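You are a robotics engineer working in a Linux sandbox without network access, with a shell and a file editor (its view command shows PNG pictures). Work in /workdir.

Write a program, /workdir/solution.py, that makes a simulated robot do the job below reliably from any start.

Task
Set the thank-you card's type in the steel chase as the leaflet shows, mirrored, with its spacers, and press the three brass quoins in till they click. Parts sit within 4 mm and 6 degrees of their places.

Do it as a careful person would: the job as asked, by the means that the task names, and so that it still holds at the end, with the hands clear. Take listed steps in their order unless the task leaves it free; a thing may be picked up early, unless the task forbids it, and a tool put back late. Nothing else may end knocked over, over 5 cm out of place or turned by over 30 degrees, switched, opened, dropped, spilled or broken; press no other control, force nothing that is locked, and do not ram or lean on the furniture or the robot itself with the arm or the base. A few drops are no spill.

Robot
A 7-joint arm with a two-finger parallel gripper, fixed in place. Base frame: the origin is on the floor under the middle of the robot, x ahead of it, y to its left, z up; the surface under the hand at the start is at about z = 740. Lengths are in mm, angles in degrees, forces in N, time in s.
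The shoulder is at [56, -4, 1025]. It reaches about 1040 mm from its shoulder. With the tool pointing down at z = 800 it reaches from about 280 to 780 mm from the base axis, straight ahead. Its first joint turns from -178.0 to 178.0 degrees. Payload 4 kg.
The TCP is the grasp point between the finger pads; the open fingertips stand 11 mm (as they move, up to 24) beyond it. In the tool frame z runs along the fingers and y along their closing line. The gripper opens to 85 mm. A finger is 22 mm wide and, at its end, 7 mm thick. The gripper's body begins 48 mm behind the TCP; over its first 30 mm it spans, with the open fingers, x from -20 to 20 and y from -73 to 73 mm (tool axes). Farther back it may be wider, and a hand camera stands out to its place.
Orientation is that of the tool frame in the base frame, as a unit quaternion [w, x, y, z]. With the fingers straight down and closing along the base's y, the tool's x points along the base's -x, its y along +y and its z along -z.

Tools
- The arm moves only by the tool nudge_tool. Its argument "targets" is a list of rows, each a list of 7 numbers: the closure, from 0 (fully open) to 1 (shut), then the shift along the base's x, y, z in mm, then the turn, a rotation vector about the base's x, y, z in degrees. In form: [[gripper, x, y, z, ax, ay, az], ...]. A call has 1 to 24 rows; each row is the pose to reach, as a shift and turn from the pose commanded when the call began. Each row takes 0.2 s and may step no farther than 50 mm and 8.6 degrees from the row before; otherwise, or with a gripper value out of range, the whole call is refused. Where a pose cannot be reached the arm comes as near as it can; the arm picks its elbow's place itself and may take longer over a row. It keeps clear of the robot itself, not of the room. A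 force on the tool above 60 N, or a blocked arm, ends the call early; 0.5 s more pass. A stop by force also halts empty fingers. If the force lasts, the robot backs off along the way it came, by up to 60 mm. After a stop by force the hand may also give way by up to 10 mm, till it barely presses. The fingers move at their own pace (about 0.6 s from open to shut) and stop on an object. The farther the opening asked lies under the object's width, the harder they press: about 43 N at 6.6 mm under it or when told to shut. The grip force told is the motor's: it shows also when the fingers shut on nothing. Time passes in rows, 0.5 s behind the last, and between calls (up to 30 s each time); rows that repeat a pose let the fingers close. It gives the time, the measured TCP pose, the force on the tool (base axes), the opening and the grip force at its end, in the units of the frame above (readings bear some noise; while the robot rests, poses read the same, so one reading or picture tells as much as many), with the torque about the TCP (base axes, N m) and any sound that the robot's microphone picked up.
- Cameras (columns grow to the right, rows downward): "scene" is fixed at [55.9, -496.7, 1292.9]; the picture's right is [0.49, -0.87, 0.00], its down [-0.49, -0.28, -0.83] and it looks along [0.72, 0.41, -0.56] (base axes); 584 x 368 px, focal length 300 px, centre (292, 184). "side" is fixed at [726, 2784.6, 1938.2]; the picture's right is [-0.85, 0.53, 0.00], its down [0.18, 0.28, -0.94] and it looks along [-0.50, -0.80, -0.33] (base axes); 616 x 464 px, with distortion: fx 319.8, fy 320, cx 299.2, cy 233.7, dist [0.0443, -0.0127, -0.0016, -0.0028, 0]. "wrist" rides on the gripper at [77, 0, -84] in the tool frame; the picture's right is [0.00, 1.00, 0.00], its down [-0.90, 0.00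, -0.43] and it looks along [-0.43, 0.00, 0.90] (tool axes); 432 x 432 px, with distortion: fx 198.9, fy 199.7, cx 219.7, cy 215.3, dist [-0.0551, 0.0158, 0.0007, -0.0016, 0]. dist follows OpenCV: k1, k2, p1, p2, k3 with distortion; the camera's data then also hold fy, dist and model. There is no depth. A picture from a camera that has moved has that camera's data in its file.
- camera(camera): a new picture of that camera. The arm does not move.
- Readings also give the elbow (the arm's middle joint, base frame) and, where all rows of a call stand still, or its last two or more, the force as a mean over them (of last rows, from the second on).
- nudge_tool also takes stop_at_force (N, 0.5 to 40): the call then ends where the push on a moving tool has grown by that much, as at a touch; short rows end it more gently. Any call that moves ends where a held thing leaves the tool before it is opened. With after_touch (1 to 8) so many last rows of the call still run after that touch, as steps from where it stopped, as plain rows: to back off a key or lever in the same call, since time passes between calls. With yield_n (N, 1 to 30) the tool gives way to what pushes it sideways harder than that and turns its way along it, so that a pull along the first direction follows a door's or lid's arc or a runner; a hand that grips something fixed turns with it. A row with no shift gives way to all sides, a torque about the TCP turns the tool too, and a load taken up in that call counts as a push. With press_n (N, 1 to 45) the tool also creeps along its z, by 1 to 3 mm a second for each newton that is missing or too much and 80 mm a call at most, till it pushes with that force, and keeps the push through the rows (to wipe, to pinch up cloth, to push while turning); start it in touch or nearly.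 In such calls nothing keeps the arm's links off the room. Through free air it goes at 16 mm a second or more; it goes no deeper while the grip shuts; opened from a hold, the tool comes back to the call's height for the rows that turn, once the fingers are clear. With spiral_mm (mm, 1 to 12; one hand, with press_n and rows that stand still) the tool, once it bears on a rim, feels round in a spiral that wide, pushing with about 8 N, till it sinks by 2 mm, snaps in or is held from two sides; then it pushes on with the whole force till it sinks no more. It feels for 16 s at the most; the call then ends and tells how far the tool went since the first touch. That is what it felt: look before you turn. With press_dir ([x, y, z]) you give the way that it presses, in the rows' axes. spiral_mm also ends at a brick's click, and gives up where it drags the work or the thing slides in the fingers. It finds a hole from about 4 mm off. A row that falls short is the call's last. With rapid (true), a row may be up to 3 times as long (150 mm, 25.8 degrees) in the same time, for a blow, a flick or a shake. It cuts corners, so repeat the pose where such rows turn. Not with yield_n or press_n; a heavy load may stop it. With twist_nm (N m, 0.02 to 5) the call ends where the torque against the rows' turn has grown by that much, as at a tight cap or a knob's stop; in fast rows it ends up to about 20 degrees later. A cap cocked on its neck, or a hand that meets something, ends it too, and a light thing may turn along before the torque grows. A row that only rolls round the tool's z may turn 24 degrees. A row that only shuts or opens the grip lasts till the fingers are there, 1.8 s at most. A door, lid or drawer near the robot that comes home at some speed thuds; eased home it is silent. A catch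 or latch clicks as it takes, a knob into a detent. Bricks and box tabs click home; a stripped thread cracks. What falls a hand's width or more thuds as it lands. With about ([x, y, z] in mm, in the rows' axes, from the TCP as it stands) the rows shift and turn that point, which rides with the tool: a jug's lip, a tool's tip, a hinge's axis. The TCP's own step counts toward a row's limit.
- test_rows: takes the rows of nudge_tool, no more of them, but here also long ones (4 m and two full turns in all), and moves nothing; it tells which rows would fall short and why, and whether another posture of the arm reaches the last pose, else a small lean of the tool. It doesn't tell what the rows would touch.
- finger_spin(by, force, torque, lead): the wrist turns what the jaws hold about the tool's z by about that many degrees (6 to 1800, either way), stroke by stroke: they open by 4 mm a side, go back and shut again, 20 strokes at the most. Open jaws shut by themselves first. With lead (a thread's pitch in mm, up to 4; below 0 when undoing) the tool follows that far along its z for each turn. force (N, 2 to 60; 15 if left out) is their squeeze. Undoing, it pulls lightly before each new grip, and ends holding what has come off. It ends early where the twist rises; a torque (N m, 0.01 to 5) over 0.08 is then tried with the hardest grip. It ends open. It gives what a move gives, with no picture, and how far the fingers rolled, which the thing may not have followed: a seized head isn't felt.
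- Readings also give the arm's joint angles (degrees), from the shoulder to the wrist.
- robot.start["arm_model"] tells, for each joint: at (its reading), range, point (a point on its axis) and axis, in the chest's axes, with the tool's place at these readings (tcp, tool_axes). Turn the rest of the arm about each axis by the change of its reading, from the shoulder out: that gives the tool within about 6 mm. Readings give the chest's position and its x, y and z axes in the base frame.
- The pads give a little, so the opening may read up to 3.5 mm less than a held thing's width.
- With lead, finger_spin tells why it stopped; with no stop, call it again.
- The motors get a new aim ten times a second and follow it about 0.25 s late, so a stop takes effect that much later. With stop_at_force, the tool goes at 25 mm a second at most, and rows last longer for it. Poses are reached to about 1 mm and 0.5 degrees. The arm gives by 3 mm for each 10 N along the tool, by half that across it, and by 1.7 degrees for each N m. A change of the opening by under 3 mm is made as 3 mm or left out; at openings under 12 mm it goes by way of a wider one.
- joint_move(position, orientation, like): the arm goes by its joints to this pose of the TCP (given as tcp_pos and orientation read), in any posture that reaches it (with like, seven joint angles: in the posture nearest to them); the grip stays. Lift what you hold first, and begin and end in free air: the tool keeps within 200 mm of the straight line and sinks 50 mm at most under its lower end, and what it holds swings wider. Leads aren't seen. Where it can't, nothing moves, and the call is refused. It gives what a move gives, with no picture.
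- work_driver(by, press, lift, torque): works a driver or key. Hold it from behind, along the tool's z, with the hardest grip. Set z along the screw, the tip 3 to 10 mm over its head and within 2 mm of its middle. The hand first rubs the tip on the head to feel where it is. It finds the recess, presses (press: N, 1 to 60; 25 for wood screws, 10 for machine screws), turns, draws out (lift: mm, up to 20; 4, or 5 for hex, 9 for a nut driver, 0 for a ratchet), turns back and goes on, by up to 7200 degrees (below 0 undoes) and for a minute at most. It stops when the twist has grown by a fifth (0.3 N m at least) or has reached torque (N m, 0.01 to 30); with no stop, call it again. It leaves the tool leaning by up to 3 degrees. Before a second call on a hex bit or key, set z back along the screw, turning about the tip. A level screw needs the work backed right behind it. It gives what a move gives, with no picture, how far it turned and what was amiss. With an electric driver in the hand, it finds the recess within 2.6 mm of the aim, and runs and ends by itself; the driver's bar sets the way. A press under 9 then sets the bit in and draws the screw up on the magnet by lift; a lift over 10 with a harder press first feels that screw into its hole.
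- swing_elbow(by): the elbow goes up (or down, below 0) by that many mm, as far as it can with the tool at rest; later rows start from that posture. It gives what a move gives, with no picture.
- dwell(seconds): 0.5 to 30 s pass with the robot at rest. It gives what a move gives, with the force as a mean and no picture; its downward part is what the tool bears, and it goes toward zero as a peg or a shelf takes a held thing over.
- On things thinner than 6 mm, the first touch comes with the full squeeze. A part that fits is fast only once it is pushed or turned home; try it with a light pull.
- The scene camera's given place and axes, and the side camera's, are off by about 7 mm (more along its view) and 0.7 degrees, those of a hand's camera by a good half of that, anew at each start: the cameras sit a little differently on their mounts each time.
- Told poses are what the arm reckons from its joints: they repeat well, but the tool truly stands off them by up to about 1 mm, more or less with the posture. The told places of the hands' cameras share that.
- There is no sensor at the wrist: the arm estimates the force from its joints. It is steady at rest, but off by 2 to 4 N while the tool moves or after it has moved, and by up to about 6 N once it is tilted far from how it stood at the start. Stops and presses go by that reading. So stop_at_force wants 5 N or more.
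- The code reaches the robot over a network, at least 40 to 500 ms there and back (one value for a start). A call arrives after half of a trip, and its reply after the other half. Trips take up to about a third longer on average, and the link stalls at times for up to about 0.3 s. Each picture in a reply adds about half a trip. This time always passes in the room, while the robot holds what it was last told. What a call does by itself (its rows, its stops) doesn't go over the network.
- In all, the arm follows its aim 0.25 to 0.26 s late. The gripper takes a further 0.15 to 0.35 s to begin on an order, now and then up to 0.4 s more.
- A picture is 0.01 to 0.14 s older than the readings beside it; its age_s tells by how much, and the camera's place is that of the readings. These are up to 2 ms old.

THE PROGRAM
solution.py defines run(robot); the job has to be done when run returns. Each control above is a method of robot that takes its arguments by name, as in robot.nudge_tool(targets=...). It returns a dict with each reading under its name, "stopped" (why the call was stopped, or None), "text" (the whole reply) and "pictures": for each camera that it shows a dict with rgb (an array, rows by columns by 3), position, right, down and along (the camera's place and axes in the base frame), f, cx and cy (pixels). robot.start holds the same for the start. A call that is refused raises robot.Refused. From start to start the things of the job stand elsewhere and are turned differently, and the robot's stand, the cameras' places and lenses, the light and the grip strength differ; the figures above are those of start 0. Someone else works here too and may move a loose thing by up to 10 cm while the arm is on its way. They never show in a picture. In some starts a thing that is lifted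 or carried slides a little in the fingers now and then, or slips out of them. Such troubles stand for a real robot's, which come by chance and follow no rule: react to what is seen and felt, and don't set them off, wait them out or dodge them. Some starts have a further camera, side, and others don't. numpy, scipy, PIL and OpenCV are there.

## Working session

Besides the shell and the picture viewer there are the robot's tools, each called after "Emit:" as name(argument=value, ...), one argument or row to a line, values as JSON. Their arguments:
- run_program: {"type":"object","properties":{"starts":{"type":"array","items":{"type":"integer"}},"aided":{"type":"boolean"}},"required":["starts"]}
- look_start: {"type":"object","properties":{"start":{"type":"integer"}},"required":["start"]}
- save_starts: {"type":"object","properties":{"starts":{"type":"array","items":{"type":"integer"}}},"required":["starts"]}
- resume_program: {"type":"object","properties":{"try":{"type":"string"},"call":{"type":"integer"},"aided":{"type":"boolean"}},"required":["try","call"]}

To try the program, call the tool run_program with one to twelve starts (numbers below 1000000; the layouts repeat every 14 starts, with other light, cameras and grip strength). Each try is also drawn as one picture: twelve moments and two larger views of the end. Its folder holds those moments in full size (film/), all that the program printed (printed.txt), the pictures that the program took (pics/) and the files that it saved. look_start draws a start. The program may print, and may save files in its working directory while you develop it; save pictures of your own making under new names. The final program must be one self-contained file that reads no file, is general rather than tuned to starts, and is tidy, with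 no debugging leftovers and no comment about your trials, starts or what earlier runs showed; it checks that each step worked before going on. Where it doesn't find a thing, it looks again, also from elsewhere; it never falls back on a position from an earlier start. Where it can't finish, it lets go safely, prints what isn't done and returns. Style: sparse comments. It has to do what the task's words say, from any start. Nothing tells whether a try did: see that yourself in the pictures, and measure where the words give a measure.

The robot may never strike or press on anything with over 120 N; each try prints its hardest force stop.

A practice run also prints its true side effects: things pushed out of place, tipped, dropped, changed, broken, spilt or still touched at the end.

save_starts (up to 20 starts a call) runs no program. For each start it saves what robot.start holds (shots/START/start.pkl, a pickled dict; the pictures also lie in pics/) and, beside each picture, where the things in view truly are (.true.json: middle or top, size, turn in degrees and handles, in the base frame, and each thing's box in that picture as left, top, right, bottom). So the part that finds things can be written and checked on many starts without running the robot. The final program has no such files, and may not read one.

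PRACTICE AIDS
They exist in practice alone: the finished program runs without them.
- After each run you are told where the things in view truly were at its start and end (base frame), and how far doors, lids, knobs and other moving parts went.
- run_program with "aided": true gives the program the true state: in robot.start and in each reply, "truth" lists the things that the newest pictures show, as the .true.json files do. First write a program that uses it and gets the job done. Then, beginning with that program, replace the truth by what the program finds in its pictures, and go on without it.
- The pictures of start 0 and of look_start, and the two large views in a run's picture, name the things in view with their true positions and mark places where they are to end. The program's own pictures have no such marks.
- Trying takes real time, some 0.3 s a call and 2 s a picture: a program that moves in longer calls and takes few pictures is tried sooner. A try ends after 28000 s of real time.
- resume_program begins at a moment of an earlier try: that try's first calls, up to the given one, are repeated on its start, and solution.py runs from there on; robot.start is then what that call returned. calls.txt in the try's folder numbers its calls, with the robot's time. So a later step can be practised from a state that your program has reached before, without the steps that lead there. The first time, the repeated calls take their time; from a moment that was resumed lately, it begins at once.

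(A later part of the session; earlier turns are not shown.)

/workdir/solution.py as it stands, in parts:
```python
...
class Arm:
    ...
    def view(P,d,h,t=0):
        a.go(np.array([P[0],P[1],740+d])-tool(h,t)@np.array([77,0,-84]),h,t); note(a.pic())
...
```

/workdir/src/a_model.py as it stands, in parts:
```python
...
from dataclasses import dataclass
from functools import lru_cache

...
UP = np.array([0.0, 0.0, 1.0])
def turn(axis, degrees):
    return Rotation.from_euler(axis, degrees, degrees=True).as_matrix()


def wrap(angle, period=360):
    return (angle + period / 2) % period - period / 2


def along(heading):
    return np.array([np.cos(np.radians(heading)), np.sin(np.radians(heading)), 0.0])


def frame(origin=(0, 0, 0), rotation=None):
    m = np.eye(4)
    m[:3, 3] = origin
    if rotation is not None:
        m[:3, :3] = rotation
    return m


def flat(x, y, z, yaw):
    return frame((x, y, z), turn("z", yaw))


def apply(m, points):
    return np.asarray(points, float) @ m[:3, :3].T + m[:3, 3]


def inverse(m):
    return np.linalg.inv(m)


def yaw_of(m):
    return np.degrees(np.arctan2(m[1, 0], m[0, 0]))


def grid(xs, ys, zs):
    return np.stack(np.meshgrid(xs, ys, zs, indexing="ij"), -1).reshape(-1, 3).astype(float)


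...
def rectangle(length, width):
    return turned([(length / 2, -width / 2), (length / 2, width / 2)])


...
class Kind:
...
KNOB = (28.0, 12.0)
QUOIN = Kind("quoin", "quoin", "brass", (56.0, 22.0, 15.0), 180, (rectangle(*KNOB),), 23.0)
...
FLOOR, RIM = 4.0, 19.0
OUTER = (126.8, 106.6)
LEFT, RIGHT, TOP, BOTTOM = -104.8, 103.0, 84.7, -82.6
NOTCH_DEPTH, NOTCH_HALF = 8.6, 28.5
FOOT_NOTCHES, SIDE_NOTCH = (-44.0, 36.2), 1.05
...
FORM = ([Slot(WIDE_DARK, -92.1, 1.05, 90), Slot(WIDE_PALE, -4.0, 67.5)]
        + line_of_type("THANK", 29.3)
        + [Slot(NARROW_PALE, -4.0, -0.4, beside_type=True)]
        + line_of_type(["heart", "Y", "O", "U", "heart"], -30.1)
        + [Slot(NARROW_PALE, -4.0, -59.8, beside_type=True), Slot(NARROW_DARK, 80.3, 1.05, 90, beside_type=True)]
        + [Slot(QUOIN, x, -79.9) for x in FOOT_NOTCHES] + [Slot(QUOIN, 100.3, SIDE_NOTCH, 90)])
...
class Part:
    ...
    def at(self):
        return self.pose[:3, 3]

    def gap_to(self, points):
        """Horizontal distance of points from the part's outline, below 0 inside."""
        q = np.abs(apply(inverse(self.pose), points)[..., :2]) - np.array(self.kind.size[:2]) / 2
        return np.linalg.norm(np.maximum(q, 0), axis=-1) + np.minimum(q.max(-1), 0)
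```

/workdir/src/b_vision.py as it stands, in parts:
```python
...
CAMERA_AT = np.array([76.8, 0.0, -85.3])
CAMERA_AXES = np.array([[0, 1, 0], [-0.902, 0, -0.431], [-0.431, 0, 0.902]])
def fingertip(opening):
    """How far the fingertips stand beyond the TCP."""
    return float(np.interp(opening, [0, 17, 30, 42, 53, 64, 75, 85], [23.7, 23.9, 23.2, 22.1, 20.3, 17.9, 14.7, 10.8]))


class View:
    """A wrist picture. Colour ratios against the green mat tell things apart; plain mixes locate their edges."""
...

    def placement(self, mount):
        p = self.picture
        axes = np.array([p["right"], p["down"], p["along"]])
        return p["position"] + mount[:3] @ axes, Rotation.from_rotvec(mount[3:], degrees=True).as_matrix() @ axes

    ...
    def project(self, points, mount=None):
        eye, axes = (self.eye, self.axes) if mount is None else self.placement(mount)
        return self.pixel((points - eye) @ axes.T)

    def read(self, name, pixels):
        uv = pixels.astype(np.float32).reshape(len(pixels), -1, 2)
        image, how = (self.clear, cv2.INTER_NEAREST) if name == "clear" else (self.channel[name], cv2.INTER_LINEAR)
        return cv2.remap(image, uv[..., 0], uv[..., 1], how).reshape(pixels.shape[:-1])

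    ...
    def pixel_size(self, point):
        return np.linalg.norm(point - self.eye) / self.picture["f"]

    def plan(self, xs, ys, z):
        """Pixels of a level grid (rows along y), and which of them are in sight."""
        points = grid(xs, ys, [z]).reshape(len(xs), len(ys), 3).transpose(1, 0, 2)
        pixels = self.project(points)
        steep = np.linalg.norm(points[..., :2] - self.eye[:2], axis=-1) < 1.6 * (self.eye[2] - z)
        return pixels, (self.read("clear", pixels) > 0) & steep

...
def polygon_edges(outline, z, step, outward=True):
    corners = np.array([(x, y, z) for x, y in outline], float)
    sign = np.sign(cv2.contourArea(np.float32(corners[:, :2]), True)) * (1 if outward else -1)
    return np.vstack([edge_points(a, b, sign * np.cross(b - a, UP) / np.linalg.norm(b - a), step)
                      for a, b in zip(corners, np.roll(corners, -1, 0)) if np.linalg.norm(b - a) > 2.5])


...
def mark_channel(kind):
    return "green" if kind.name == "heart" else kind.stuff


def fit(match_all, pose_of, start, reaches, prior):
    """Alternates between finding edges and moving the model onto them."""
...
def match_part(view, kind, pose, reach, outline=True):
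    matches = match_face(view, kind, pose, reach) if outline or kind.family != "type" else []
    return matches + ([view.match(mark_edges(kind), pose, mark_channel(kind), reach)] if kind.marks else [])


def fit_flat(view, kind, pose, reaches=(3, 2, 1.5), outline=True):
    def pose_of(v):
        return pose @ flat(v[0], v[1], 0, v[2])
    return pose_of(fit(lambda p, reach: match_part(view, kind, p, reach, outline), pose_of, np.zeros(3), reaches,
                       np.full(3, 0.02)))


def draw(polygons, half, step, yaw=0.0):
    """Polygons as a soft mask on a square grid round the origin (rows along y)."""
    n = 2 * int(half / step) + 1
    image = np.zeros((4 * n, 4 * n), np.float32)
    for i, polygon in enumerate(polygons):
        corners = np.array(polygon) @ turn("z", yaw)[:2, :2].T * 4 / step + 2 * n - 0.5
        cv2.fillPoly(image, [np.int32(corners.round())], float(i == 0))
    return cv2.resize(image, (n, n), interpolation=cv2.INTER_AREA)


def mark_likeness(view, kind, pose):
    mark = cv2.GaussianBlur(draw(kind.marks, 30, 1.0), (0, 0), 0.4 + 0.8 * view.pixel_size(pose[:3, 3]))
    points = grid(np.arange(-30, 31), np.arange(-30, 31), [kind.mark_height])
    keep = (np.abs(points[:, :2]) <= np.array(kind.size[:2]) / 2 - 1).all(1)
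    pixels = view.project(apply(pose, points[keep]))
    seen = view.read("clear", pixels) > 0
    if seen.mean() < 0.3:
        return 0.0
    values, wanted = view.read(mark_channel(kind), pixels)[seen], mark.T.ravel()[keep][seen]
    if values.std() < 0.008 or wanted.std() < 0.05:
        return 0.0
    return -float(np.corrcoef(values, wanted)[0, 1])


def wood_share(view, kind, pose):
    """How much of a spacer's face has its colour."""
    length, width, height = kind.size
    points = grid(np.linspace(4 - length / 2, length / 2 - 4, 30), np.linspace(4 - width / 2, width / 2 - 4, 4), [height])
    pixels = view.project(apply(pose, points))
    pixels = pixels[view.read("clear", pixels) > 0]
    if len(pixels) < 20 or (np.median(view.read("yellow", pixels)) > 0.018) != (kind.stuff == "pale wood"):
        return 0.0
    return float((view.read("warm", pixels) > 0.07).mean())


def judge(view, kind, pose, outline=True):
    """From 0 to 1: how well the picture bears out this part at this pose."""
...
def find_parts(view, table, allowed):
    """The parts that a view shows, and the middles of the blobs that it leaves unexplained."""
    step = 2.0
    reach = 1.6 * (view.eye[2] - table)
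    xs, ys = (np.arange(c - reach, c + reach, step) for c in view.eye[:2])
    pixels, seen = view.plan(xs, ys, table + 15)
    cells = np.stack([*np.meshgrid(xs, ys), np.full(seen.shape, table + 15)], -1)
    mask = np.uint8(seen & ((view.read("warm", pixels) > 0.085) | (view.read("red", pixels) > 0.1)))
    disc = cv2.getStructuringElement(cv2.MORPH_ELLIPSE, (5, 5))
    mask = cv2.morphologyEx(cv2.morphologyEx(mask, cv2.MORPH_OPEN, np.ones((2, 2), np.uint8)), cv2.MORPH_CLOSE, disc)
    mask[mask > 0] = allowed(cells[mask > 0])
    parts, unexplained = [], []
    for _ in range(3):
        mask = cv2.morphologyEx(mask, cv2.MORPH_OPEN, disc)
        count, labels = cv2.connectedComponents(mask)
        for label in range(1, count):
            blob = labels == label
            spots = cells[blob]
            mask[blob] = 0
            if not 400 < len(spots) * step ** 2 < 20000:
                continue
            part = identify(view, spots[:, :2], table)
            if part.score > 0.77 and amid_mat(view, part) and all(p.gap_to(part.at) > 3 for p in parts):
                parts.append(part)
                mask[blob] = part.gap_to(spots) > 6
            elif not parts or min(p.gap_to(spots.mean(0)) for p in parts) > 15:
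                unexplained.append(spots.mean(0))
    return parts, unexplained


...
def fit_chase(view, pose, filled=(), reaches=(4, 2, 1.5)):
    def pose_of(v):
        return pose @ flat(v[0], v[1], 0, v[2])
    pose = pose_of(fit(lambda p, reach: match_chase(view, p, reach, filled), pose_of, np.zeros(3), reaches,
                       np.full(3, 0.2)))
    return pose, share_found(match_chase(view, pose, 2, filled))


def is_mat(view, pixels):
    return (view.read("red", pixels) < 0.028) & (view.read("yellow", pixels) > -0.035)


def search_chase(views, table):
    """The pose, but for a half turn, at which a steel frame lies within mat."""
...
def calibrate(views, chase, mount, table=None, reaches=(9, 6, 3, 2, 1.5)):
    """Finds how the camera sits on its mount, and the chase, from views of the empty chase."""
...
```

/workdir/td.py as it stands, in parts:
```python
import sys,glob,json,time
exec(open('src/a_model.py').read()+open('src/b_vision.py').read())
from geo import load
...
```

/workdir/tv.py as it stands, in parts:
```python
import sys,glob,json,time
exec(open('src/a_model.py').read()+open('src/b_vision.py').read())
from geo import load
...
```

View /workdir/v/a.png

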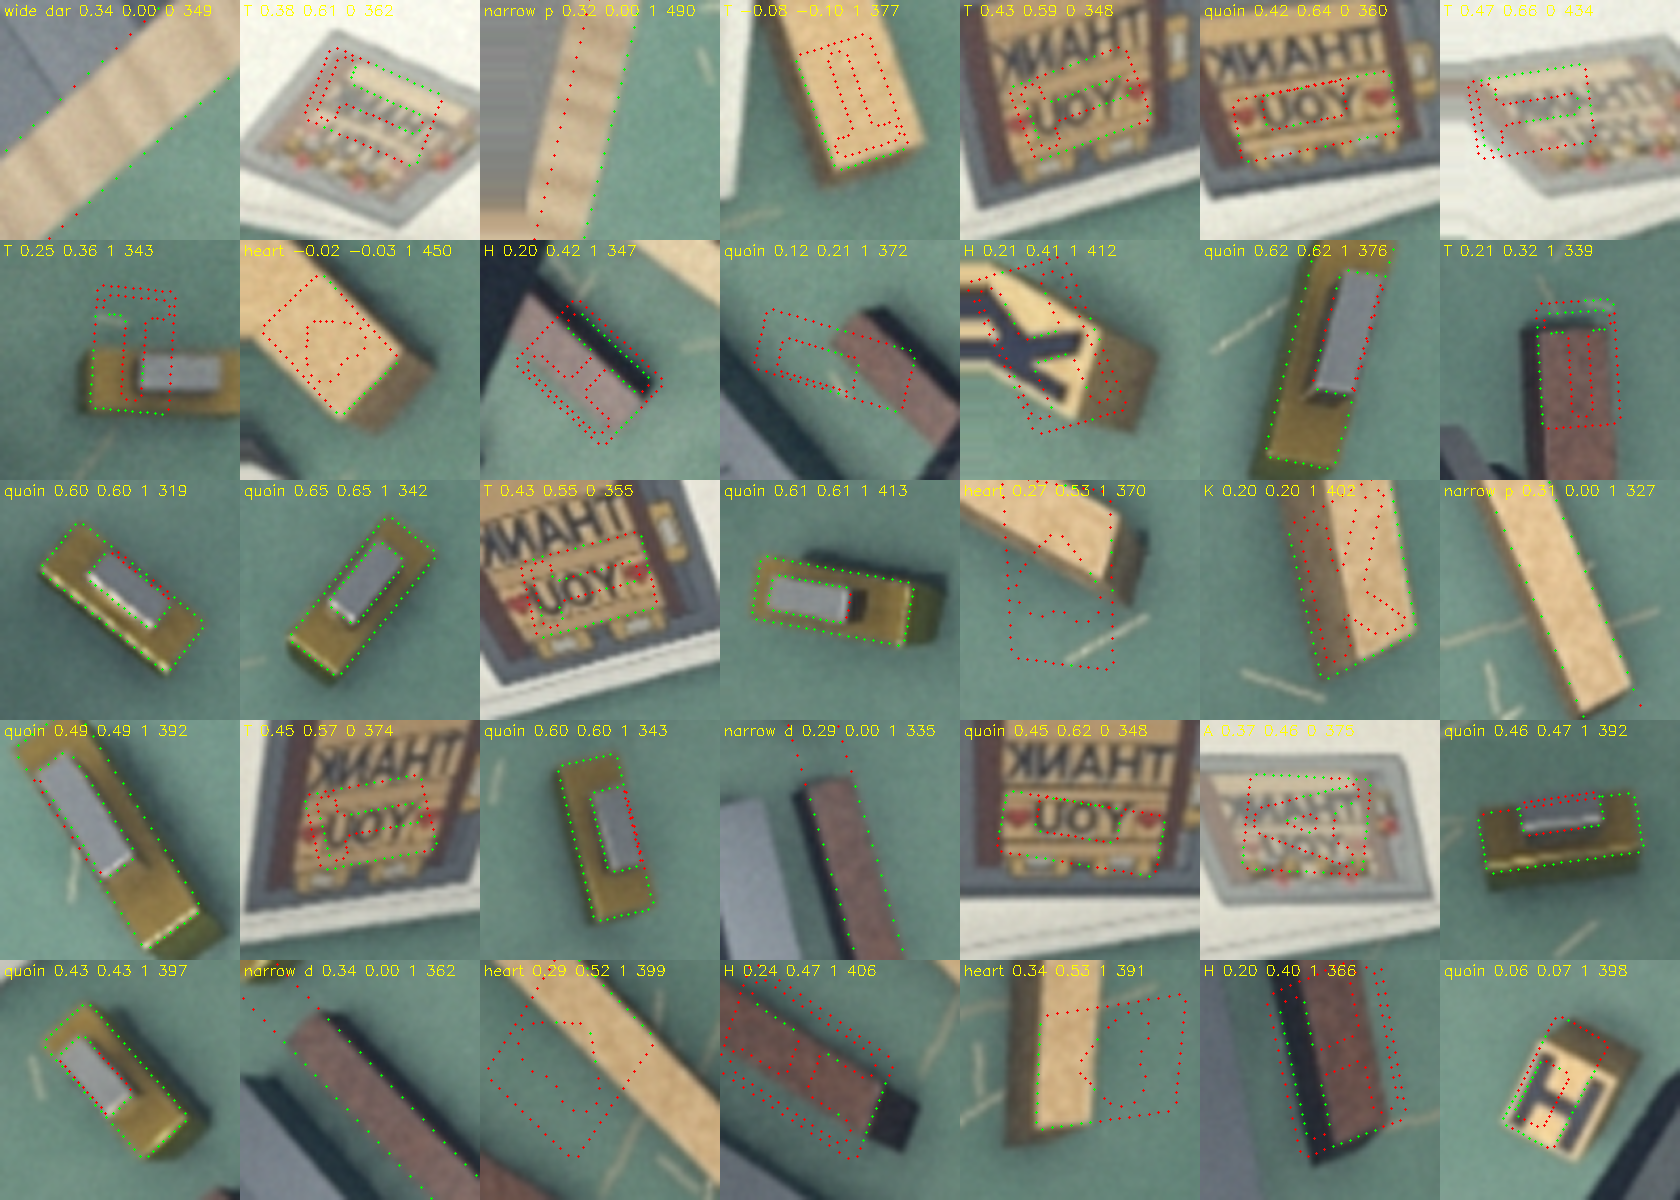

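```bash
cd /workdir && python3 - <<'E'
s=open('src/b_vision.py').read()
a=s.index('def mark_likeness('); b=s.index('def wood_share(')
s=s[:a]+'''def mark_likeness(view, kind, pose):
    length, width, height = kind.size
    points = grid(np.arange(1 - length / 2, length / 2 - 0.5), np.arange(1 - width / 2, width / 2 - 0.5), [height])
    to_eye = apply(inverse(pose), view.eye) - points
    on_mark = np.float32(points + to_eye / to_eye[:, 2:] * (kind.mark_height - height) + 40)
    mark = cv2.GaussianBlur(draw(kind.marks, 40, 1.0), (0, 0), 0.4 + 0.8 * view.pixel_size(pose[:3, 3]))
    wanted = cv2.remap(mark, on_mark[:, :1], on_mark[:, 1:2], cv2.INTER_LINEAR).ravel()
    pixels = view.project(apply(pose, points))
    seen = view.read("clear", pixels) > 0
    if seen.mean() < 0.3:
        return 0.0
    values = view.read("yellow" if kind is QUOIN else mark_channel(kind), pixels)[seen]
    if values.std() < 0.008 or wanted[seen].std() < 0.05:
        return 0.0
    return -float(np.corrcoef(values, wanted[seen])[0, 1])


'''+s[b:]
s=s.replace('''    def placement(self, mount):''','''    def hide(self, part):
        length, width, _ = part.kind.size
        corners = grid([-length / 2 - 2, length / 2 + 2], [-width / 2 - 2, width / 2 + 2], [0, part.kind.height])
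        cv2.fillConvexPoly(self.clear, cv2.convexHull(np.int32(self.project(apply(part.pose, corners)).round())), 0)

    def placement(self, mount):''')
s=s.replace('''def draw(polygons''','''def fit_held(view, kind, pose, reaches):
    """Between the pads a part can only slide along its x and z and swing about its y."""
    def pose_of(v):
        return pose @ frame(kind.height * UP + [v[0], 0, v[1]], turn("y", v[2])) @ frame(-kind.height * UP)
    return pose_of(fit(lambda p, reach: match_part(view, kind, p, reach, outline=False), pose_of, np.zeros(3), reaches,
                       np.array([0.02, 0.05, 0.05])))


def draw(polygons''')
open('src/b_vision.py','w').write(s)
E
python3 tv.py 1 3 > /tmp/o1 & python3 tv.py 4 5 > /tmp/o2; wait; cat /tmp/o1 /tmp/o2 | grep -v chase
cat > src/c_arm.py <<'E'
# ---------------------------------------------------------------- the arm

OPEN = 85.0
WRIST_LENGTH, WRIST_REACH = 309.5, (330.0, 720.0)
ROLL_LIMIT = 160.0
SWING_RADIUS = 620.0


class Setback(Exception):
    """A step went wrong and may be tried again."""


def hand(heading, tilt=0.0, lean=0.0):
    """The camera's side faces heading; tilt points the fingers that way, lean across it."""
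    return turn("z", heading) @ turn("y", -tilt) @ turn("x", lean) @ np.diag([1.0, -1.0, -1.0])


def hand_at(point, rotation, tool_point):
    """The tool's pose that brings one of its points to a place."""
    return frame(point - rotation @ np.asarray(tool_point, float), rotation)


def shifted(pose, shift):
    return frame(pose[:3, 3] + shift, pose[:3, :3])


def angle_between(a, b):
    return np.degrees(Rotation.from_matrix(a[:3, :3] @ b[:3, :3].T).magnitude())


@lru_cache(None)
def hand_shape(opening):
    """Points on the hand's surface, in the tool frame."""
    y, z = opening / 2, fingertip(opening)
    fingers = [grid([-11, 0, 11], [-y - thick, -y, y, y + thick], [z - back])
               for thick, back in ((6.5, 0), (12.5, 6.5), (12.5, 18), (12.5, 30))]
    links = grid([-19, 19], [-y - 30, 0, y + 30], [-25, -48, -78])
    body = [np.array([46 * along(a) - back * UP for a in range(0, 360, 30)]) for back in (78, 120, 180, 260)]
    camera = grid([55, 78, 100], [-25, 0, 25], [-110, -78])
    return np.vstack([*fingers, links, *body, camera])


class Arm:
    def __init__(self, robot):
        self.robot, self.state = robot, robot.start
        self.shoulder = np.array(robot.start["chest position"]) + [60, 0, 0]
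        self.aim, self.opening = self.pose, OPEN
        self.clicked = False

    @property
    def pose(self):
        w, *xyz = self.state["orientation"]
        return frame(self.state["tcp_pos"], Rotation.from_quat([*xyz, w]).as_matrix())

    @property
    def width(self):
        return self.state["width"]

    def polar(self, point):
        x, y = point[:2] - self.shoulder[:2]
        return np.hypot(x, y), np.degrees(np.arctan2(y, x))

    def spot(self, radius, bearing, z):
        return np.array([*self.shoulder[:2], z]) + radius * along(bearing)

    def roll(self, pose):
        return wrap(yaw_of(pose) - self.polar(pose[:3, 3])[1])

    def stretch(self, pose):
        return np.linalg.norm(apply(pose, -WRIST_LENGTH * UP) - self.shoulder)

    def reaches(self, pose):
        return (WRIST_REACH[0] < self.stretch(pose) < WRIST_REACH[1] and self.polar(pose[:3, 3])[0] > 240
                and abs(self.roll(pose)) < ROLL_LIMIT)

    def picture(self):
        return self.robot.camera(camera="wrist")["pictures"]["wrist"]

    def unwind(self, pose):
        """Goes to a pose in free air by the joints, into the posture with the elbow above the arm."""
        x, y, z, w = Rotation.from_matrix(pose[:3, :3]).as_quat().tolist()
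        like = [self.polar(pose[:3, 3])[1], 20, 0, 90, 0, 70, self.roll(pose)]
        self.state = self.robot.joint_move(position=pose[:3, 3].tolist(), orientation=[w, x, y, z],
                                           like=[float(a) for a in like])
        self.aim = self.pose
        log("unwind", self.state["tcp_pos"], self.state["joint angles"], self.state["stopped"])  #dev

    def run(self, poses, **options):
        """One row for each pose. Tells why the arm stopped early, if it did."""
        for first in range(0, len(poses), 24):
            chunk = poses[first:first + 24]
            rows = [[1 - self.opening / OPEN, *(p[:3, 3] - self.aim[:3, 3]),
                     *Rotation.from_matrix(p[:3, :3] @ self.aim[:3, :3].T).as_rotvec(degrees=True)] for p in chunk]
            self.state = self.robot.nudge_tool(targets=np.array(rows).tolist(), **options)
            self.clicked |= "click" in self.state["text"]
            log_move(self, chunk[-1], len(rows), options)  #dev
            self.aim = self.pose if self.state["stopped"] else chunk[-1]
            if self.state["stopped"]:
                return self.state["stopped"]
        return None

    def move(self, *goals, step=40.0, **options):
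        poses, last = [], self.aim
        for goal in goals:
            shift = goal[:3, 3] - last[:3, 3]
            swing = Rotation.from_matrix(goal[:3, :3] @ last[:3, :3].T).as_rotvec(degrees=True)
            count = int(max(np.linalg.norm(shift) / step, np.linalg.norm(swing) / min(8.0, step / 2))) + 1
            poses += [frame(last[:3, 3] + k * shift, Rotation.from_rotvec(k * swing, degrees=True).as_matrix() @ last[:3, :3])
                      for k in np.arange(1, count + 1) / count]
            last = goal
        return self.run(poses, **options)

    def go(self, *goals, **options):
        """A move that should meet nothing."""
        if stopped := self.move(*goals, **options):
            raise Setback(f"the arm stopped: {stopped}")

    def settle(self, goal):
        """In free air, takes out what is left between the measured pose and the goal."""
        self.go(goal, step=20)
        for _ in range(3):
            if np.linalg.norm(self.pose[:3, 3] - goal[:3, 3]) < 0.2 and angle_between(self.pose, goal) < 0.1:
                break
            self.aim = self.pose
            self.go(goal, goal, step=20)

    def grip(self, opening):
        self.opening = float(np.clip(opening, 0, OPEN))
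        self.run([self.aim])

    def swing(self, start, goal):
        """Poses on an arc round the shoulder, along which the last joint never passes its stop."""
        ends = np.array([[*self.polar(p[:3, 3]), p[2, 3], self.roll(p)] for p in (start, goal)])
        attitudes = Rotation.from_matrix([turn("z", -yaw_of(p)) @ p[:3, :3] for p in (start, goal)])
        lean = (attitudes[1] * attitudes[0].inv()).as_rotvec(degrees=True)
        radius, bearing, z, roll = ends[1] - ends[0]
        length = np.linalg.norm([radius, np.radians(bearing) * ends[:, 0].max(), z])
        count = int(max(length / 42, np.hypot(bearing + roll, np.linalg.norm(lean)) / 8)) + 1
        poses = []
        for k in np.arange(1, count + 1) / count:
            radius, bearing, z, roll = ends[0] + k * (ends[1] - ends[0])
            attitude = (Rotation.from_rotvec(k * lean, degrees=True) * attitudes[0]).as_matrix()
            poses.append(frame(self.spot(radius, bearing, z), turn("z", bearing + roll) @ attitude))
        return poses

    def travel(self, goal, height):
        """Goes to a far pose, no lower than height, and drawn in from the tall things at the table's back."""
        def waypoint(pose, limit):
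            radius, bearing = self.polar(pose[:3, 3])
            return frame(self.spot(min(radius, limit), bearing, max(pose[2, 3], height)), pose[:3, :3])

        self.aim = self.pose
        if self.aim[2, 3] < height - 2:
            self.go(waypoint(self.aim, np.inf))
        near = np.linalg.norm(goal[:3, 3] - self.aim[:3, 3]) < 120 and angle_between(goal, self.aim) < 25
        route = [] if near else [waypoint(self.aim, SWING_RADIUS), waypoint(goal, SWING_RADIUS)]
        route = [self.aim, *route, waypoint(goal, np.inf)]
        if stopped := self.run([p for a, b in zip(route, route[1:]) if not np.allclose(a, b) for p in self.swing(a, b)]):
            raise Setback(f"the arm stopped: {stopped}")
        if goal[2, 3] < height:
            self.go(goal)
        if np.linalg.norm(self.pose[:3, 3] - goal[:3, 3]) > 8 or angle_between(self.pose, goal) > 4:
            self.aim = self.pose
            raise Setback("the arm fell short")


E
```

```text
   missing ['narrow dark spacer'] quoins []
   min best 0.77 min n 1 [0.15 0.66 1.55 0.02 0.28 0.84 0.85 0.96 1.  ] s/view 2.59
   missing ['wide dark spacer', 'letter h type', 'letter u type'] quoins [((17, 0), array([0.95, 0.95])), ((19, -7), array([0.95, 0.9 ])), ((22, -6), array([0.94]))]
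   min best 0.94 min n 1 [0.41 0.92 1.55 0.06 0.3  0.67 0.92 0.97 1.  ] s/view 2.59
   missing ['narrow dark spacer'] quoins [((20, -8), array([0.97, 0.94, 0.95])), ((19, -16), array([0.9]))]
   min best 0.9 min n 1 [0.3  1.15 2.74 0.01 0.27 0.86 0.89 0.96 1.  ] s/view 2.68
   missing ['wide dark spacer'] quoins [((18, -10), array([0.97, 0.91])), ((19, -12), array([0.88])), ((21, -8), array([0.86]))]
   min best 0.86 min n 1 [0.61 1.31 2.28 0.02 0.26 0.64 0.84 0.96 1.  ] s/view 2.75
```

```bash
cd /workdir && python3 - <<'E'
s=open('src/b_vision.py').read()
s=s.replace('''    mask = np.uint8(seen & ((view.read("warm", pixels) > 0.085) | (view.read("red", pixels) > 0.1)))
''','''    mask = np.uint8(seen & (view.read("red", pixels) > 0.055))
''')
s=s.replace('''    mask[mask > 0] = allowed(cells[mask > 0])
''','''    behind = view.eye + (cells - view.eye) * (view.eye[2] - table) / (view.eye[2] - table - 15)
    mask[mask > 0] = allowed(cells[mask > 0]) & allowed(behind[mask > 0])
''')
s+='''

class Mat:
    """A map of the cutting mat. Whatever wide area never shows as mat counts as something tall."""
    STEP = 4.0
    XS, YS = np.arange(60, 1240, STEP), np.arange(-960, 960, STEP)

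    def __init__(self, views, table):
        bare = False
        for view in views:
            pixels, seen = view.plan(self.XS, self.YS, table)
            bare = bare | (seen & is_mat(view, pixels))
        bare = cv2.morphologyEx(np.uint8(bare), cv2.MORPH_OPEN, np.ones((3, 3), np.uint8))
        _, labels, stats, _ = cv2.connectedComponentsWithStats(bare)
        self.bare = np.uint8(labels == 1 + np.argmax(stats[1:, cv2.CC_STAT_AREA]))
        hull = cv2.fillConvexPoly(np.zeros_like(bare), cv2.convexHull(cv2.findNonZero(self.bare)), 1)
        self.inside = self.depth(hull)
        self.to_tall = None

    def depth(self, mask):
        return cv2.distanceTransform(np.uint8(mask), cv2.DIST_L2, 5) * self.STEP

    def discount(self, low_things):
        cells = grid(self.XS, self.YS, [0]).reshape(len(self.XS), -1, 3).transpose(1, 0, 2)
        for thing in low_things:
            self.bare |= thing.gap_to(cells) < 8
        tall = cv2.morphologyEx(1 - self.bare, cv2.MORPH_OPEN, cv2.getStructuringElement(cv2.MORPH_ELLIPSE, (13, 13)))
        self.to_tall = self.depth(1 - tall) - self.depth(tall)

    def read(self, layer, points):
        i, j = (np.clip(np.int32((points[..., k] - axis[0]) / self.STEP + 0.5), 0, len(axis) - 1)
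                for k, axis in enumerate((self.XS, self.YS)))
        return layer[j, i]

    def holds(self, points):
        return (self.read(self.inside, points) > 8) & (self.read(self.to_tall, points) > -35)


'''
open('src/b_vision.py','w').write(s)
s=open('src/a_model.py').read()
s=s.replace('''LEFT, RIGHT, TOP''','''CHASE = Kind("chase", "chase", "steel", (2 * OUTER[0], 2 * OUTER[1], RIM + 2))
LEFT, RIGHT, TOP''')
s+='\n'
open('src/a_model.py','w').write(s)
E
cat > src/d_job.py <<'E'
# ---------------------------------------------------------------- the job

TABLE = 740.0
CARRY = 36.0            # how far above the table the fingertips or a carried part travel
SQUEEZE = 8.0
FINGER_GAP = 9.5
SURVEY = ((410, 8, (0, 30, 60)), (590, 15, (52, 26, 0)), (730, 35, (-14, -40)), (590, 15, (-52, -26)), (410, 8, (-60, -30)))


@dataclass
class Grasp:
    part: Part          # as it will lie between the closed fingers
    pose: np.ndarray
    width: float
    opening: float
    cost: float
    exact: bool = False   # fit for setting the part in the chase


def setting_grip(kind):
    """The width that is gripped, and the tool's pose in the part's frame: the fingertips stay above the rim."""
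    width, tips = {"type": (kind.size[1], 15.8), "spacer": (kind.size[1], 9.0), "quoin": (KNOB[1], 16.4)}[kind.family]
    return width, hand_at(tips * UP, hand(0), fingertip(width) * UP)


class Job:
    def __init__(self, robot):
        self.arm = Arm(robot)
        self.mount, self.table = np.zeros(6), TABLE
        self.chase = self.mat = None
        self.loose, self.unexplained, self.filled = [], [], []
        self.held = None    # a Part in the tool frame
        self.surveys = 0

    # ------------------------------------------------------------ looking

    def look(self):
        return View(self.arm.picture(), max(self.arm.width, 0), self.mount)

    def travel(self, goal):
        lowest = fingertip(0) + 10
        if self.held:
            length, width, _ = self.held.kind.size
            corners = apply(self.held.pose, grid([-length / 2, length / 2], [-width / 2, width / 2], [0]))
            lowest = -(corners @ self.arm.aim[2, :3]).min()
        self.arm.travel(goal, self.table + CARRY + lowest)

    def camera_over(self, point, height, heading, tilt):
        return hand_at([point[0], point[1], self.table + height], hand(heading, tilt), CAMERA_AT)

    def survey(self):
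        arm, views = self.arm, []
        arm.opening = 14
        offset = (0, 9, -9)[self.surveys % 3]
        self.surveys += 1
        for radius, tilt, bearings in SURVEY:
            for bearing in np.array(bearings) + offset:
                self.travel(self.camera_over(arm.spot(radius, bearing, 0), 300, bearing, tilt))
                views.append(self.look())
        return views

    def chase_views(self, chase):
        bearing, views = self.arm.polar(chase[:3, 3])[1], []
        for roll, tilt, height in ((-110, 10, 230), (-40, 0, 180), (20, 20, 260), (110, 5, 200)):
            pose = self.camera_over(chase[:3, 3], height, bearing + roll, tilt)
            while self.arm.stretch(pose) > WRIST_REACH[1]:
                pose = shifted(pose, -10 * along(bearing))
            self.travel(pose)
            views.append(self.look())
        return views

    def touch_floor(self):
        arm = self.arm
        above = hand_at(apply(self.chase, (FLOOR + 8) * UP), hand(arm.polar(self.chase[:3, 3])[1]), fingertip(arm.opening) * UP)
        self.travel(above)
        touched = arm.move(shifted(above, -16 * UP), step=1, stop_at_force=5)
        floor = arm.pose[2, 3] - fingertip(arm.opening)
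        arm.go(shifted(above, 30 * UP))
        if not touched or abs(floor - FLOOR - self.chase[2, 3]) > 5:
            raise Setback("the chase's floor is not where it seemed")
        return floor

    def take_bearings(self):
        """Finds the chase, the camera's true place, the table's height and the loose parts."""
        survey = self.survey()
        rough = search_chase(survey, self.table)
        if rough is None:
            raise Setback("no chase in sight")
        views = self.chase_views(rough)
        self.chase, mount, share = max((calibrate(views, rough @ flat(0, 0, 0, a), self.mount) for a in (0, 180)),
                                       key=lambda result: result[2])
        log("chase", self.chase[:3, 3], yaw_of(self.chase), mount, share)  #dev
        if share < 0.85:
            raise Setback("the chase does not match")
        self.table = self.touch_floor() - FLOOR
        self.chase, self.mount, _ = calibrate(views, self.chase, mount, self.table, (2, 1.5))
        log("chase", self.chase[:3, 3], yaw_of(self.chase), self.mount, self.table)  #dev
        self.take_stock_of([View(v.picture, self.arm.width, self.mount) for v in survey])

    def take_stock_of(self, survey):
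        self.mat = Mat(survey, self.table)
        self.mat.discount([Part(CHASE, self.chase)])
        self.loose, self.unexplained = [], []
        for view in survey:
            self.take_stock(view)
        self.mat.discount(self.loose)
        log_stock(self)  #dev

    def take_stock(self, view):
        """Brings the list of loose parts up to date, and returns those that this view shows."""
        chase = Part(CHASE, self.chase)
        found, unexplained = find_parts(view, self.table, lambda p: self.mat.holds(p) & (chase.gap_to(p) > 6))

        def gone(point):
            pixels = view.project(point + grid([-4, 0, 4], [-4, 0, 4], [0]))
            return np.linalg.norm(point - view.eye) < 400 and (view.read("clear", pixels) > 0).all() and is_mat(view, pixels).all()

        self.loose = [p for p in self.loose if not gone(p.at + 8 * UP)]
        for part in found:
            rivals = [p for p in self.loose if p.gap_to(part.at) < 5 or part.gap_to(p.at) < 5]
            if part.distance < 260 or all(p.score - p.distance / 2000 < part.score - part.distance / 2000 for p in rivals):
                self.loose = [p for p in self.loose if p not in rivals] + [part]
        spots = [s for s in self.unexplained if not gone(s)] + unexplained
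        self.unexplained = [s for s in spots if all(p.gap_to(s) > 14 for p in self.loose)]
        return found

    def look_at(self, point, distance=230):
        bearing = self.arm.polar(point)[1]
        poses = []
        for tilt in (15, 30, 45, 58):
            for roll in (0, -40, 40):
                rotation = hand(bearing + roll, tilt)
                poses.append(hand_at(point, rotation, CAMERA_AT + distance * (CAMERA_AXES[2] - 0.2 * CAMERA_AXES[1])))
        for pose in poses:
            if self.arm.reaches(pose) and self.room(apply(pose, hand_shape(14))) > 5:
                self.arm.opening = 14
                self.travel(pose)
                return self.take_stock(self.look())
        return []

    def find(self, kind):
        """The known parts of a kind; with none known, it looks closer at odd spots and then all round again."""
        for again in range(3):
            if again:
                self.take_stock_of(self.survey())
            for _ in range(12):
                parts = [p for p in self.loose if p.kind is kind]
                if parts:
                    return parts
                if not self.unexplained:
                    break
                spot = max(self.unexplained, key=lambda s: self.mat.read(self.mat.to_tall, s))
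                self.look_at(spot)
                self.unexplained = [s for s in self.unexplained if np.linalg.norm(s - spot) > 40]
        raise Setback(f"no {kind.name} in sight")

    def follow_chase(self, view):
        chase, share = fit_chase(view, self.chase, self.filled)
        log("follow", apply(inverse(self.chase), chase[:3, 3]), yaw_of(inverse(self.chase) @ chase), share)  #dev
        if share < 0.6:
            raise Setback("the chase has moved")
        self.chase = chase

    # ------------------------------------------------------------ planning

    def room(self, points, but=None):
        """The least horizontal gap between points and whatever stands as high as they do."""
        heights = points[:, 2] - self.table
        if heights.min() < 1:
            return -np.inf
        gaps = [self.mat.read(self.mat.to_tall, points[heights < 280]).min(initial=100)]
        for thing in (*self.loose, Part(CHASE, self.chase)):
            if thing is not but:
                gaps.append(thing.gap_to(points[heights < thing.kind.height + 2]).min(initial=100))
        gaps += [min((spot - p)[:2] @ (spot - p)[:2] for p in points[heights < 25]) ** 0.5 - 20
                 for spot in self.unexplained if heights.min() < 25 and (but is None or but.gap_to(spot) > 30)]
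        return min(gaps)

    def seats(self, slot, in_part):
        """The slot's poses, half turns included, that the hand can reach with this hold on the part."""
        poses = [slot.pose @ flat(0, 0, 0, a) for a in range(0, 360, slot.kind.period)]
        poses = [p for p in poses if self.arm.reaches(self.chase @ shifted(p, 35 * UP) @ in_part)]
        return sorted(poses, key=lambda p: abs(self.arm.roll(self.chase @ p @ in_part)))

    def exact_grasps(self, part, slot):
        width, grip = setting_grip(part.kind)
        for half_turn in (0, 180):
            in_part = flat(0, 0, 0, half_turn) @ grip
            pose, seats = part.pose @ in_part, self.seats(slot, in_part)
            if seats and self.arm.reaches(pose) and self.arm.reaches(shifted(pose, 75 * UP)):
                rolls = abs(self.arm.roll(pose)), abs(self.arm.roll(self.chase @ seats[0] @ in_part))
                for spare in (14, 8):
                    yield Grasp(part, pose, width, width + spare, max(rolls) / 20 + (14 - spare) / 2, True)

    def rough_grasps(self, part):
        """Deep grips, tilted and askew as far parts need them; the closing fingers square the part."""
        for axis in range(0, 360, 90):
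            length, width = part.kind.size[:2] if axis % 180 == 0 else part.kind.size[1::-1]
            offsets = (0, -30, 30, -55, 55) if length > 100 else (0,)
            for offset, tilt, skew in product(offsets, (0, 15, 25, 35, 43, 50, -15, -25), (0, -15, 15, -30, 30)):
                opening = width + 14 + abs(np.sin(np.radians(skew))) * (40 + width / 2)
                centre = part.pose @ flat(0, 0, 0, axis) @ flat(offset, 0, 0, skew)
                corner = [-11 * np.sign(tilt), 0, fingertip(width)]
                pose = centre @ hand_at(3 * UP, hand(0, tilt), corner)
                if opening <= OPEN and self.arm.reaches(pose):
                    squared = centre @ flat(-offset, 0, 0, -axis)
                    cost = 20 + abs(tilt) / 3 + abs(offset) / 7 + abs(skew) * length / 200 + abs(self.arm.roll(pose)) / 15
                    yield Grasp(Part(part.kind, squared), pose, width, opening, cost)

    def best_grasp(self, parts, slot):
        options = [(g, p) for p in parts for g in chain(self.exact_grasps(p, slot), self.rough_grasps(p))]
        best, best_cost = (None, parts[0]), 150
        for grasp, part in sorted(options, key=lambda option: option[0].cost):
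            if grasp.cost >= best_cost:
                break
            room = self.room(apply(grasp.pose, hand_shape(round(grasp.opening))), but=part)
            cost = grasp.cost + 2 * max(0, 6 - room) + 12 * max(0, 1.5 - room)
            if cost < best_cost:
                best, best_cost = (grasp, part), cost
        return best

    def free_spot(self, slot):
        """The tool's pose for laying the held part down where it can be taken again for its slot."""
        arm, kind = self.arm, self.held.kind
        now = arm.pose @ self.held.pose
        outline = polygon_edges(rectangle(*kind.size[:2]), 5, 10)[:, :3]
        options = []
        for radius, bearing, roll in product(range(380, 700, 30), range(-66, 67, 4), range(-120, 121, 40)):
            yaw = yaw_of(now) - yaw_of(arm.pose) + bearing + roll
            pose = flat(*arm.spot(radius, bearing, self.table), yaw)
            tool = pose @ inverse(self.held.pose)
            if arm.reaches(tool) and arm.stretch(tool) > 420:
                cost = np.linalg.norm(pose[:3, 3] - now[:3, 3]) / 30 + abs(roll - arm.roll(arm.pose)) / 10
                options.append((cost, pose, tool))
        best, best_cost = None, np.inf
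        for cost, pose, tool in sorted(options, key=lambda option: option[0]):
            if cost >= best_cost:
                break
            room = self.room(apply(pose, outline))
            grasps = [g for g in self.exact_grasps(Part(kind, pose), slot)] if room > 12 else []
            if grasps:
                room = min(room, 15 + self.room(apply(tool, hand_shape(round(arm.width + 14)))))
                cost += min(g.cost for g in grasps) + 3 * max(0, 32 - room)
                if cost < best_cost:
                    best, best_cost = tool, cost
        if best is None:
            raise Setback("no free spot on the mat")
        return best

    # ------------------------------------------------------------ fetching

    def sight(self, slot):
        """Brings the hand before a part for the slot, and plans the grasp from a picture taken there."""
        arm = self.arm
        for _ in range(6):
            grasp, part = self.best_grasp(self.find(slot.kind), slot)
            log_grasp(self, grasp, part)  #dev
            if grasp is None:
                self.rake(part)
                continue
            before = grasp.pose @ frame(-75 * UP)
            if np.linalg.norm(before[:3, 3] - arm.aim[:3, 3]) < 8 and angle_between(before, arm.aim) < 5 and part.distance < 260:
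                return grasp, part
            arm.opening = grasp.opening
            self.travel(before)
            if not any(p.gap_to(part.at) < 0 for p in self.take_stock(self.look())) and part in self.loose:
                self.loose.remove(part)
                self.unexplained.append(part.at + 15 * UP)
        raise Setback(f"no hold on the {slot.kind.name}")

    def pick(self, slot):
        arm = self.arm
        grasp, part = self.sight(slot)
        tips = apply(grasp.pose, grid([-11, 11], [0], [fingertip(grasp.width)]))[:, 2].min()
        arm.opening = grasp.opening
        arm.settle(shifted(grasp.pose, (self.table + 27 - tips) * UP))
        self.loose.remove(part)
        self.unexplained.append(part.at + 15 * UP)
        arm.go(grasp.pose, grasp.pose, step=4, stop_at_force=9)
        arm.grip(grasp.width - SQUEEZE)
        if abs(arm.width - grasp.width + 1) > 3.5 or arm.state["grip_force"] < 8:
            arm.grip(grasp.opening)
            raise Setback(f"the fingers missed the {slot.kind.name}")
        self.held = Part(part.kind, inverse(arm.pose) @ grasp.part.pose)
        arm.go(shifted(arm.aim, CARRY * UP), step=15)
        self.check_grip(grasp.width)
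        self.unexplained.pop()
        return grasp

    def check_grip(self, width):
        if self.arm.width < width - 5:
            raise Setback(f"the {self.held.kind.name} slipped out")

    def lay_aside(self, slot):
        arm = self.arm
        tool = self.free_spot(slot)
        self.travel(shifted(tool, CARRY * UP))
        arm.move(shifted(tool, -1.5 * UP), step=4, stop_at_force=6)
        part = arm.pose @ self.held.pose
        self.loose.append(Part(self.held.kind, flat(part[0, 3], part[1, 3], self.table, yaw_of(part)), 0.8, 300))
        self.release(14)

    def release(self, spare):
        arm = self.arm
        arm.grip(arm.width + spare)
        self.held = None
        arm.go(shifted(arm.aim, 30 * UP), step=10)

    def rake(self, part):
        """Draws a part that no grasp reaches nearer, with the fingertips behind it."""
        arm, options = self.arm, []
        length = part.kind.size[0]
        bearing = arm.polar(part.at)[1]
        for offset, swerve, tilt in product((0,) if length < 100 else (-55, 55), (0, -20, 20), (25, 35, 45, 52)):
            point = apply(part.pose, [offset, 0, 4])
            while part.gap_to(point) < 12 + 15 * np.tan(np.radians(tilt)):
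                point += along(bearing + swerve)
            pose = hand_at(point, hand(bearing + swerve, tilt), [-11, 0, fingertip(14)])
            if arm.reaches(pose):
                room = self.room(apply(pose, hand_shape(14)), but=part)
                options.append((tilt + abs(swerve) / 2 - 4 * min(room, 10), room, pose))
        if not options or min(options, key=lambda option: option[0])[1] < -10:
            raise Setback(f"the {part.kind.name} is out of reach")
        pose = min(options, key=lambda option: option[0])[2]
        arm.opening = 14
        self.travel(shifted(pose, CARRY * UP))
        self.loose.remove(part)
        self.unexplained.append(part.at + 15 * UP)
        arm.go(pose, step=5, stop_at_force=9)
        arm.move(shifted(pose, -110 * along(yaw_of(pose))), step=5, stop_at_force=12)
        arm.go(shifted(arm.aim, 5 * along(yaw_of(pose))), shifted(arm.aim, CARRY * UP), step=15)
        self.look_at(part.at - 40 * along(bearing))

    # ------------------------------------------------------------ setting

    def tool_for(self, pose):
        """The tool's pose that brings the held part to a pose in the chase, as far as the fingertips clear the rim."""
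        tool = self.chase @ pose @ inverse(self.held.pose)
        tips = apply(tool, grid([-11, 11], [0], [fingertip(self.arm.width)]))[:, 2].min()
        return shifted(tool, max(0, self.table + RIM + 1.2 - tips) * UP)

    def hover(self, seat):
        """Checks the chase and the hold on the part just above its place. Tells whether the hold is still good."""
        arm, kind = self.arm, self.held.kind
        width = arm.width
        self.travel(self.tool_for(shifted(seat, (CARRY - FLOOR) * UP)))
        self.check_grip(width)
        view = self.look()
        pose = fit_held(view, kind, arm.pose @ self.held.pose, (6, 3, 2, 1.5))
        score = judge(view, kind, pose, outline=False)
        slip = inverse(arm.pose @ self.held.pose) @ pose
        slide, swing = apply(slip, kind.height * UP) - kind.height * UP, angle_between(slip, np.eye(4))
        log("held", kind.name, slide, swing, score)  #dev
        view.hide(Part(kind, pose))
        self.follow_chase(view)
        if score < 0.7 or abs(slide[0]) > 4 or abs(slide[2]) > 2.5 or swing > 4:
            return False
        self.held.pose = self.held.pose @ frame([slide[0], 0, 0])
        return True

    def lower(self, *poses):
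        self.arm.go(*[self.tool_for(p) for p in poses], step=3, stop_at_force=9)

    def set_type(self, seat):
        entry = shifted(seat, [3, -3, 0.5])
        self.arm.settle(self.tool_for(shifted(entry, 25 * UP)))
        self.lower(entry)
        self.arm.go(self.tool_for(shifted(seat, [-1.2, 1.2, 0.5])), step=2)
        log_tool(self, seat)  #dev
        self.arm.go(self.tool_for(shifted(seat, [-0.2, 0.2, 0.3])))
        self.release(6)

    def set_spacer(self, slot, seat):
        upright = slot.yaw == 90
        outward = np.array([1.0, 0, 0]) if upright else np.array([0, -1.0, 0])
        entry = shifted(seat, (FINGER_GAP if slot.beside_type else 4) * outward)
        if upright:
            # It is nearly as long as the chase: one end goes in first and finds the wall.
            end = np.array([entry[0, 3], slot.y + slot.kind.size[0] / 2, FLOOR])

            def tipped(forward, height, angle):
                return frame(end + [0, forward, height], turn("x", -angle)) @ frame(-end) @ entry

            self.arm.settle(self.tool_for(tipped(-3, 20, 3)))
            self.lower(tipped(-3, 11.5, 3))
            self.arm.go(self.tool_for(tipped(1.6, 11.5, 3)), step=2)
            log_tool(self, seat)  #dev
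            self.lower(tipped(1.3, 11.5, 0), tipped(0.3, 9, 0), entry)
        else:
            self.arm.settle(self.tool_for(shifted(entry, [3, 0, 20])))
            self.lower(shifted(entry, [3, 0, 0]))
            self.arm.go(self.tool_for(shifted(entry, [-1, 0, 0])), step=2)
        log_tool(self, seat)  #dev
        if not slot.beside_type:
            self.arm.go(self.tool_for(shifted(seat, -1.2 * outward - [0 if upright else 0.8, 0, 0])), step=2)
            log_tool(self, seat)  #dev
            self.arm.go(self.tool_for(seat))
        self.release(4.5)
        if slot.beside_type:
            self.push_home(slot, FINGER_GAP)

    def push_home(self, slot, gap):
        """Pushes a spacer towards the type with one fingertip, which comes down in line with a notch."""
        arm = self.arm
        upright = slot.yaw == 90
        outward = np.array([1.0, 0, 0]) if upright else np.array([0, -1.0, 0])
        heading = yaw_of(self.chase) + slot.yaw
        side = 1 if abs(wrap(heading - arm.polar(self.chase[:3, 3])[1])) < 90 else -1
        rotation = hand(heading + 90 - 90 * side, lean=10 * side)
        arm.opening = OPEN
        for x, y in [(slot.x, SIDE_NOTCH)] if upright else [(x, slot.y) for x in FOOT_NOTCHES]:
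            face = np.array([x, y, RIM - 3.5]) + slot.kind.size[1] / 2 * outward

            def tip_at(away, height=0.0):
                point = apply(self.chase, face + away * outward + height * UP)
                return hand_at(point, rotation, [0, side * OPEN / 2, fingertip(OPEN)])

            self.travel(tip_at(gap + 2.5, 30))
            arm.settle(tip_at(gap + 2.5, 8))
            arm.go(tip_at(gap + 2.5), step=2, stop_at_force=9)
            arm.go(tip_at(-4.5), tip_at(-4.5), step=3)
            left = (apply(inverse(self.chase) @ arm.pose, [0, side * OPEN / 2, fingertip(OPEN)]) - face) @ outward
            log("pushed", left, arm.state["wrist_force"])  #dev
            arm.go(tip_at(2), tip_at(2, 15), step=5)

    def set_quoin(self, seat):
        arm = self.arm
        arm.settle(self.tool_for(shifted(seat, 18 * UP)))
        arm.clicked = False
        arm.move(self.tool_for(seat), step=2, stop_at_force=9)
        log_tool(self, seat)  #dev
        arm.run([arm.aim] * 15, press_n=35)
        arm.aim = arm.pose
        log_tool(self, seat)  #dev
        log("clicked", arm.clicked)  #dev
        self.release(8)

    def inspect(self, slots):
        arm = self.arm
        middle = self.chase @ frame(np.mean([s.pose[:3, 3] for s in slots], 0))
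        self.travel(hand_at(middle[:3, 3], hand(yaw_of(arm.aim)), [20, 0, 120]))
        view = self.look()
        self.follow_chase(view)
        for slot in slots:
            pose = fit_flat(view, slot.kind, self.chase @ slot.pose, outline=False)
            error = inverse(self.chase @ slot.pose) @ pose
            log("inspect", slot.kind.name, error[:2, 3], yaw_of(error), judge(view, slot.kind, pose, outline=False))  #dev

    def fill(self, slot):
        for _ in range(4):
            grasp = self.pick(slot)
            seats = self.seats(slot, inverse(self.held.pose))
            if grasp.exact and seats and self.hover(seats[0]):
                break
            self.lay_aside(slot)
        else:
            raise Setback(f"no steady hold on the {slot.kind.name}")
        if slot.kind.family == "type":
            self.set_type(seats[0])
        elif slot.kind.family == "spacer":
            self.set_spacer(slot, seats[0])
        else:
            self.set_quoin(seats[0])
        self.filled.append(slot)
        self.inspect([slot])

    def work(self):
        self.arm.unwind(frame(self.arm.spot(390, 0, self.table + 260), hand(0, 10)))
        self.take_bearings()
        for slot in FORM:
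            log("=====", slot.kind.name)  #dev
            self.fill(slot)
        self.inspect(FORM)


def run(robot):
    job = Job(robot)
    try:
        job.work()
    except Setback as setback:
        print("Not done:", setback)
        log("setback", setback)  #dev
E
sed -i 's/^from functools import lru_cache/from functools import lru_cache\nfrom itertools import chain, product/' src/a_model.py
cat > src/dev.py <<'E'

import time as _time
_LOG = open("dev.txt", "w")
def _f(a):
    if isinstance(a, (np.ndarray, list, tuple)) and len(a) and not isinstance(a[0], str):
        return "[" + " ".join(_f(x) for x in a) + "]"
    if isinstance(a, (float, np.floating)):
        return f"{a:.2f}".rstrip("0").rstrip(".")
    return str(a)
def log(*a):
    print(*map(_f, a), file=_LOG, flush=True)
_CALLS = [0]
def log_move(arm, goal, n, options):
    s = arm.state
    extra = [l for l in s["text"].split("\n") if not l.startswith(("chest", "joint", "elbow", "orient", "time", "tcp_pos", "wrist_force", "ft_torque", "width", "grip_force"))]
    log("   .", s["time"], n, options or "", np.round(goal[:3, 3], 1), "err", np.round(arm.pose[:3, 3] - goal[:3, 3], 1), angle_between(arm.pose, goal), "F", s["wrist_force"], "w", s["width"], s["grip_force"], "j", np.round(s["joint angles"]), " | ".join(extra))
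def log_stock(job):
    log("stock", len(job.loose), [f"{p.kind.name[:13]}({p.at[0]:.0f},{p.at[1]:.0f},{yaw_of(p.pose):.0f};{p.score:.2f})" for p in job.loose], "unexplained", [np.round(s[:2]) for s in job.unexplained])
    m = job.mat
    im = cv2.applyColorMap(np.uint8(np.clip(m.to_tall + 60, 0, 255)), cv2.COLORMAP_TURBO); im[m.bare == 0] //= 2; im[m.to_tall < 0, 2] = 255
    cv2.imwrite(f"mat{job.surveys}.png", im.transpose(1, 0, 2)[::-1, ::-1])
def log_grasp(job, g, part):
    if g is None: log("grasp none", part.kind.name, part.at); return
    log("grasp", part.kind.name, part.at[:2], yaw_of(part.pose), "score", part.score, "exact", g.exact, "cost", g.cost, "tilt", np.degrees(np.arccos(min(1, -g.pose[2, 2]))), "roll", job.arm.roll(g.pose), "skew", wrap(yaw_of(g.part.pose) - yaw_of(part.pose)), "open", g.opening, "room", job.room(apply(g.pose, hand_shape(round(g.opening))), but=part))
def log_tool(job, seat):
    p = inverse(job.chase) @ job.arm.pose @ job.held.pose
    log("part at", p[:3, 3] - seat[:3, 3], Rotation.from_matrix(p[:3, :3] @ seat[:3, :3].T).as_rotvec(degrees=True), "F", np.array(job.arm.state["wrist_force"]) @ job.chase[:3, :3])
E
cat > build.py <<'E'
import sys,re
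dev='final' not in sys.argv
s=''.join(open(f'src/{n}.py').read().rstrip('\n')+'\n\n\n' for n in ('a_model','b_vision','c_arm','d_job')).rstrip('\n')+'\n'
if dev: s+=open('src/dev.py').read()
else: s=''.join(l for l in s.splitlines(True) if not l.rstrip().endswith('#dev'))
open('solution.py','w').write(s); compile(s,'solution.py','exec'); print(len(s.splitlines()),'lines')
E
python3 build.py
```

```text
1324 lines
```

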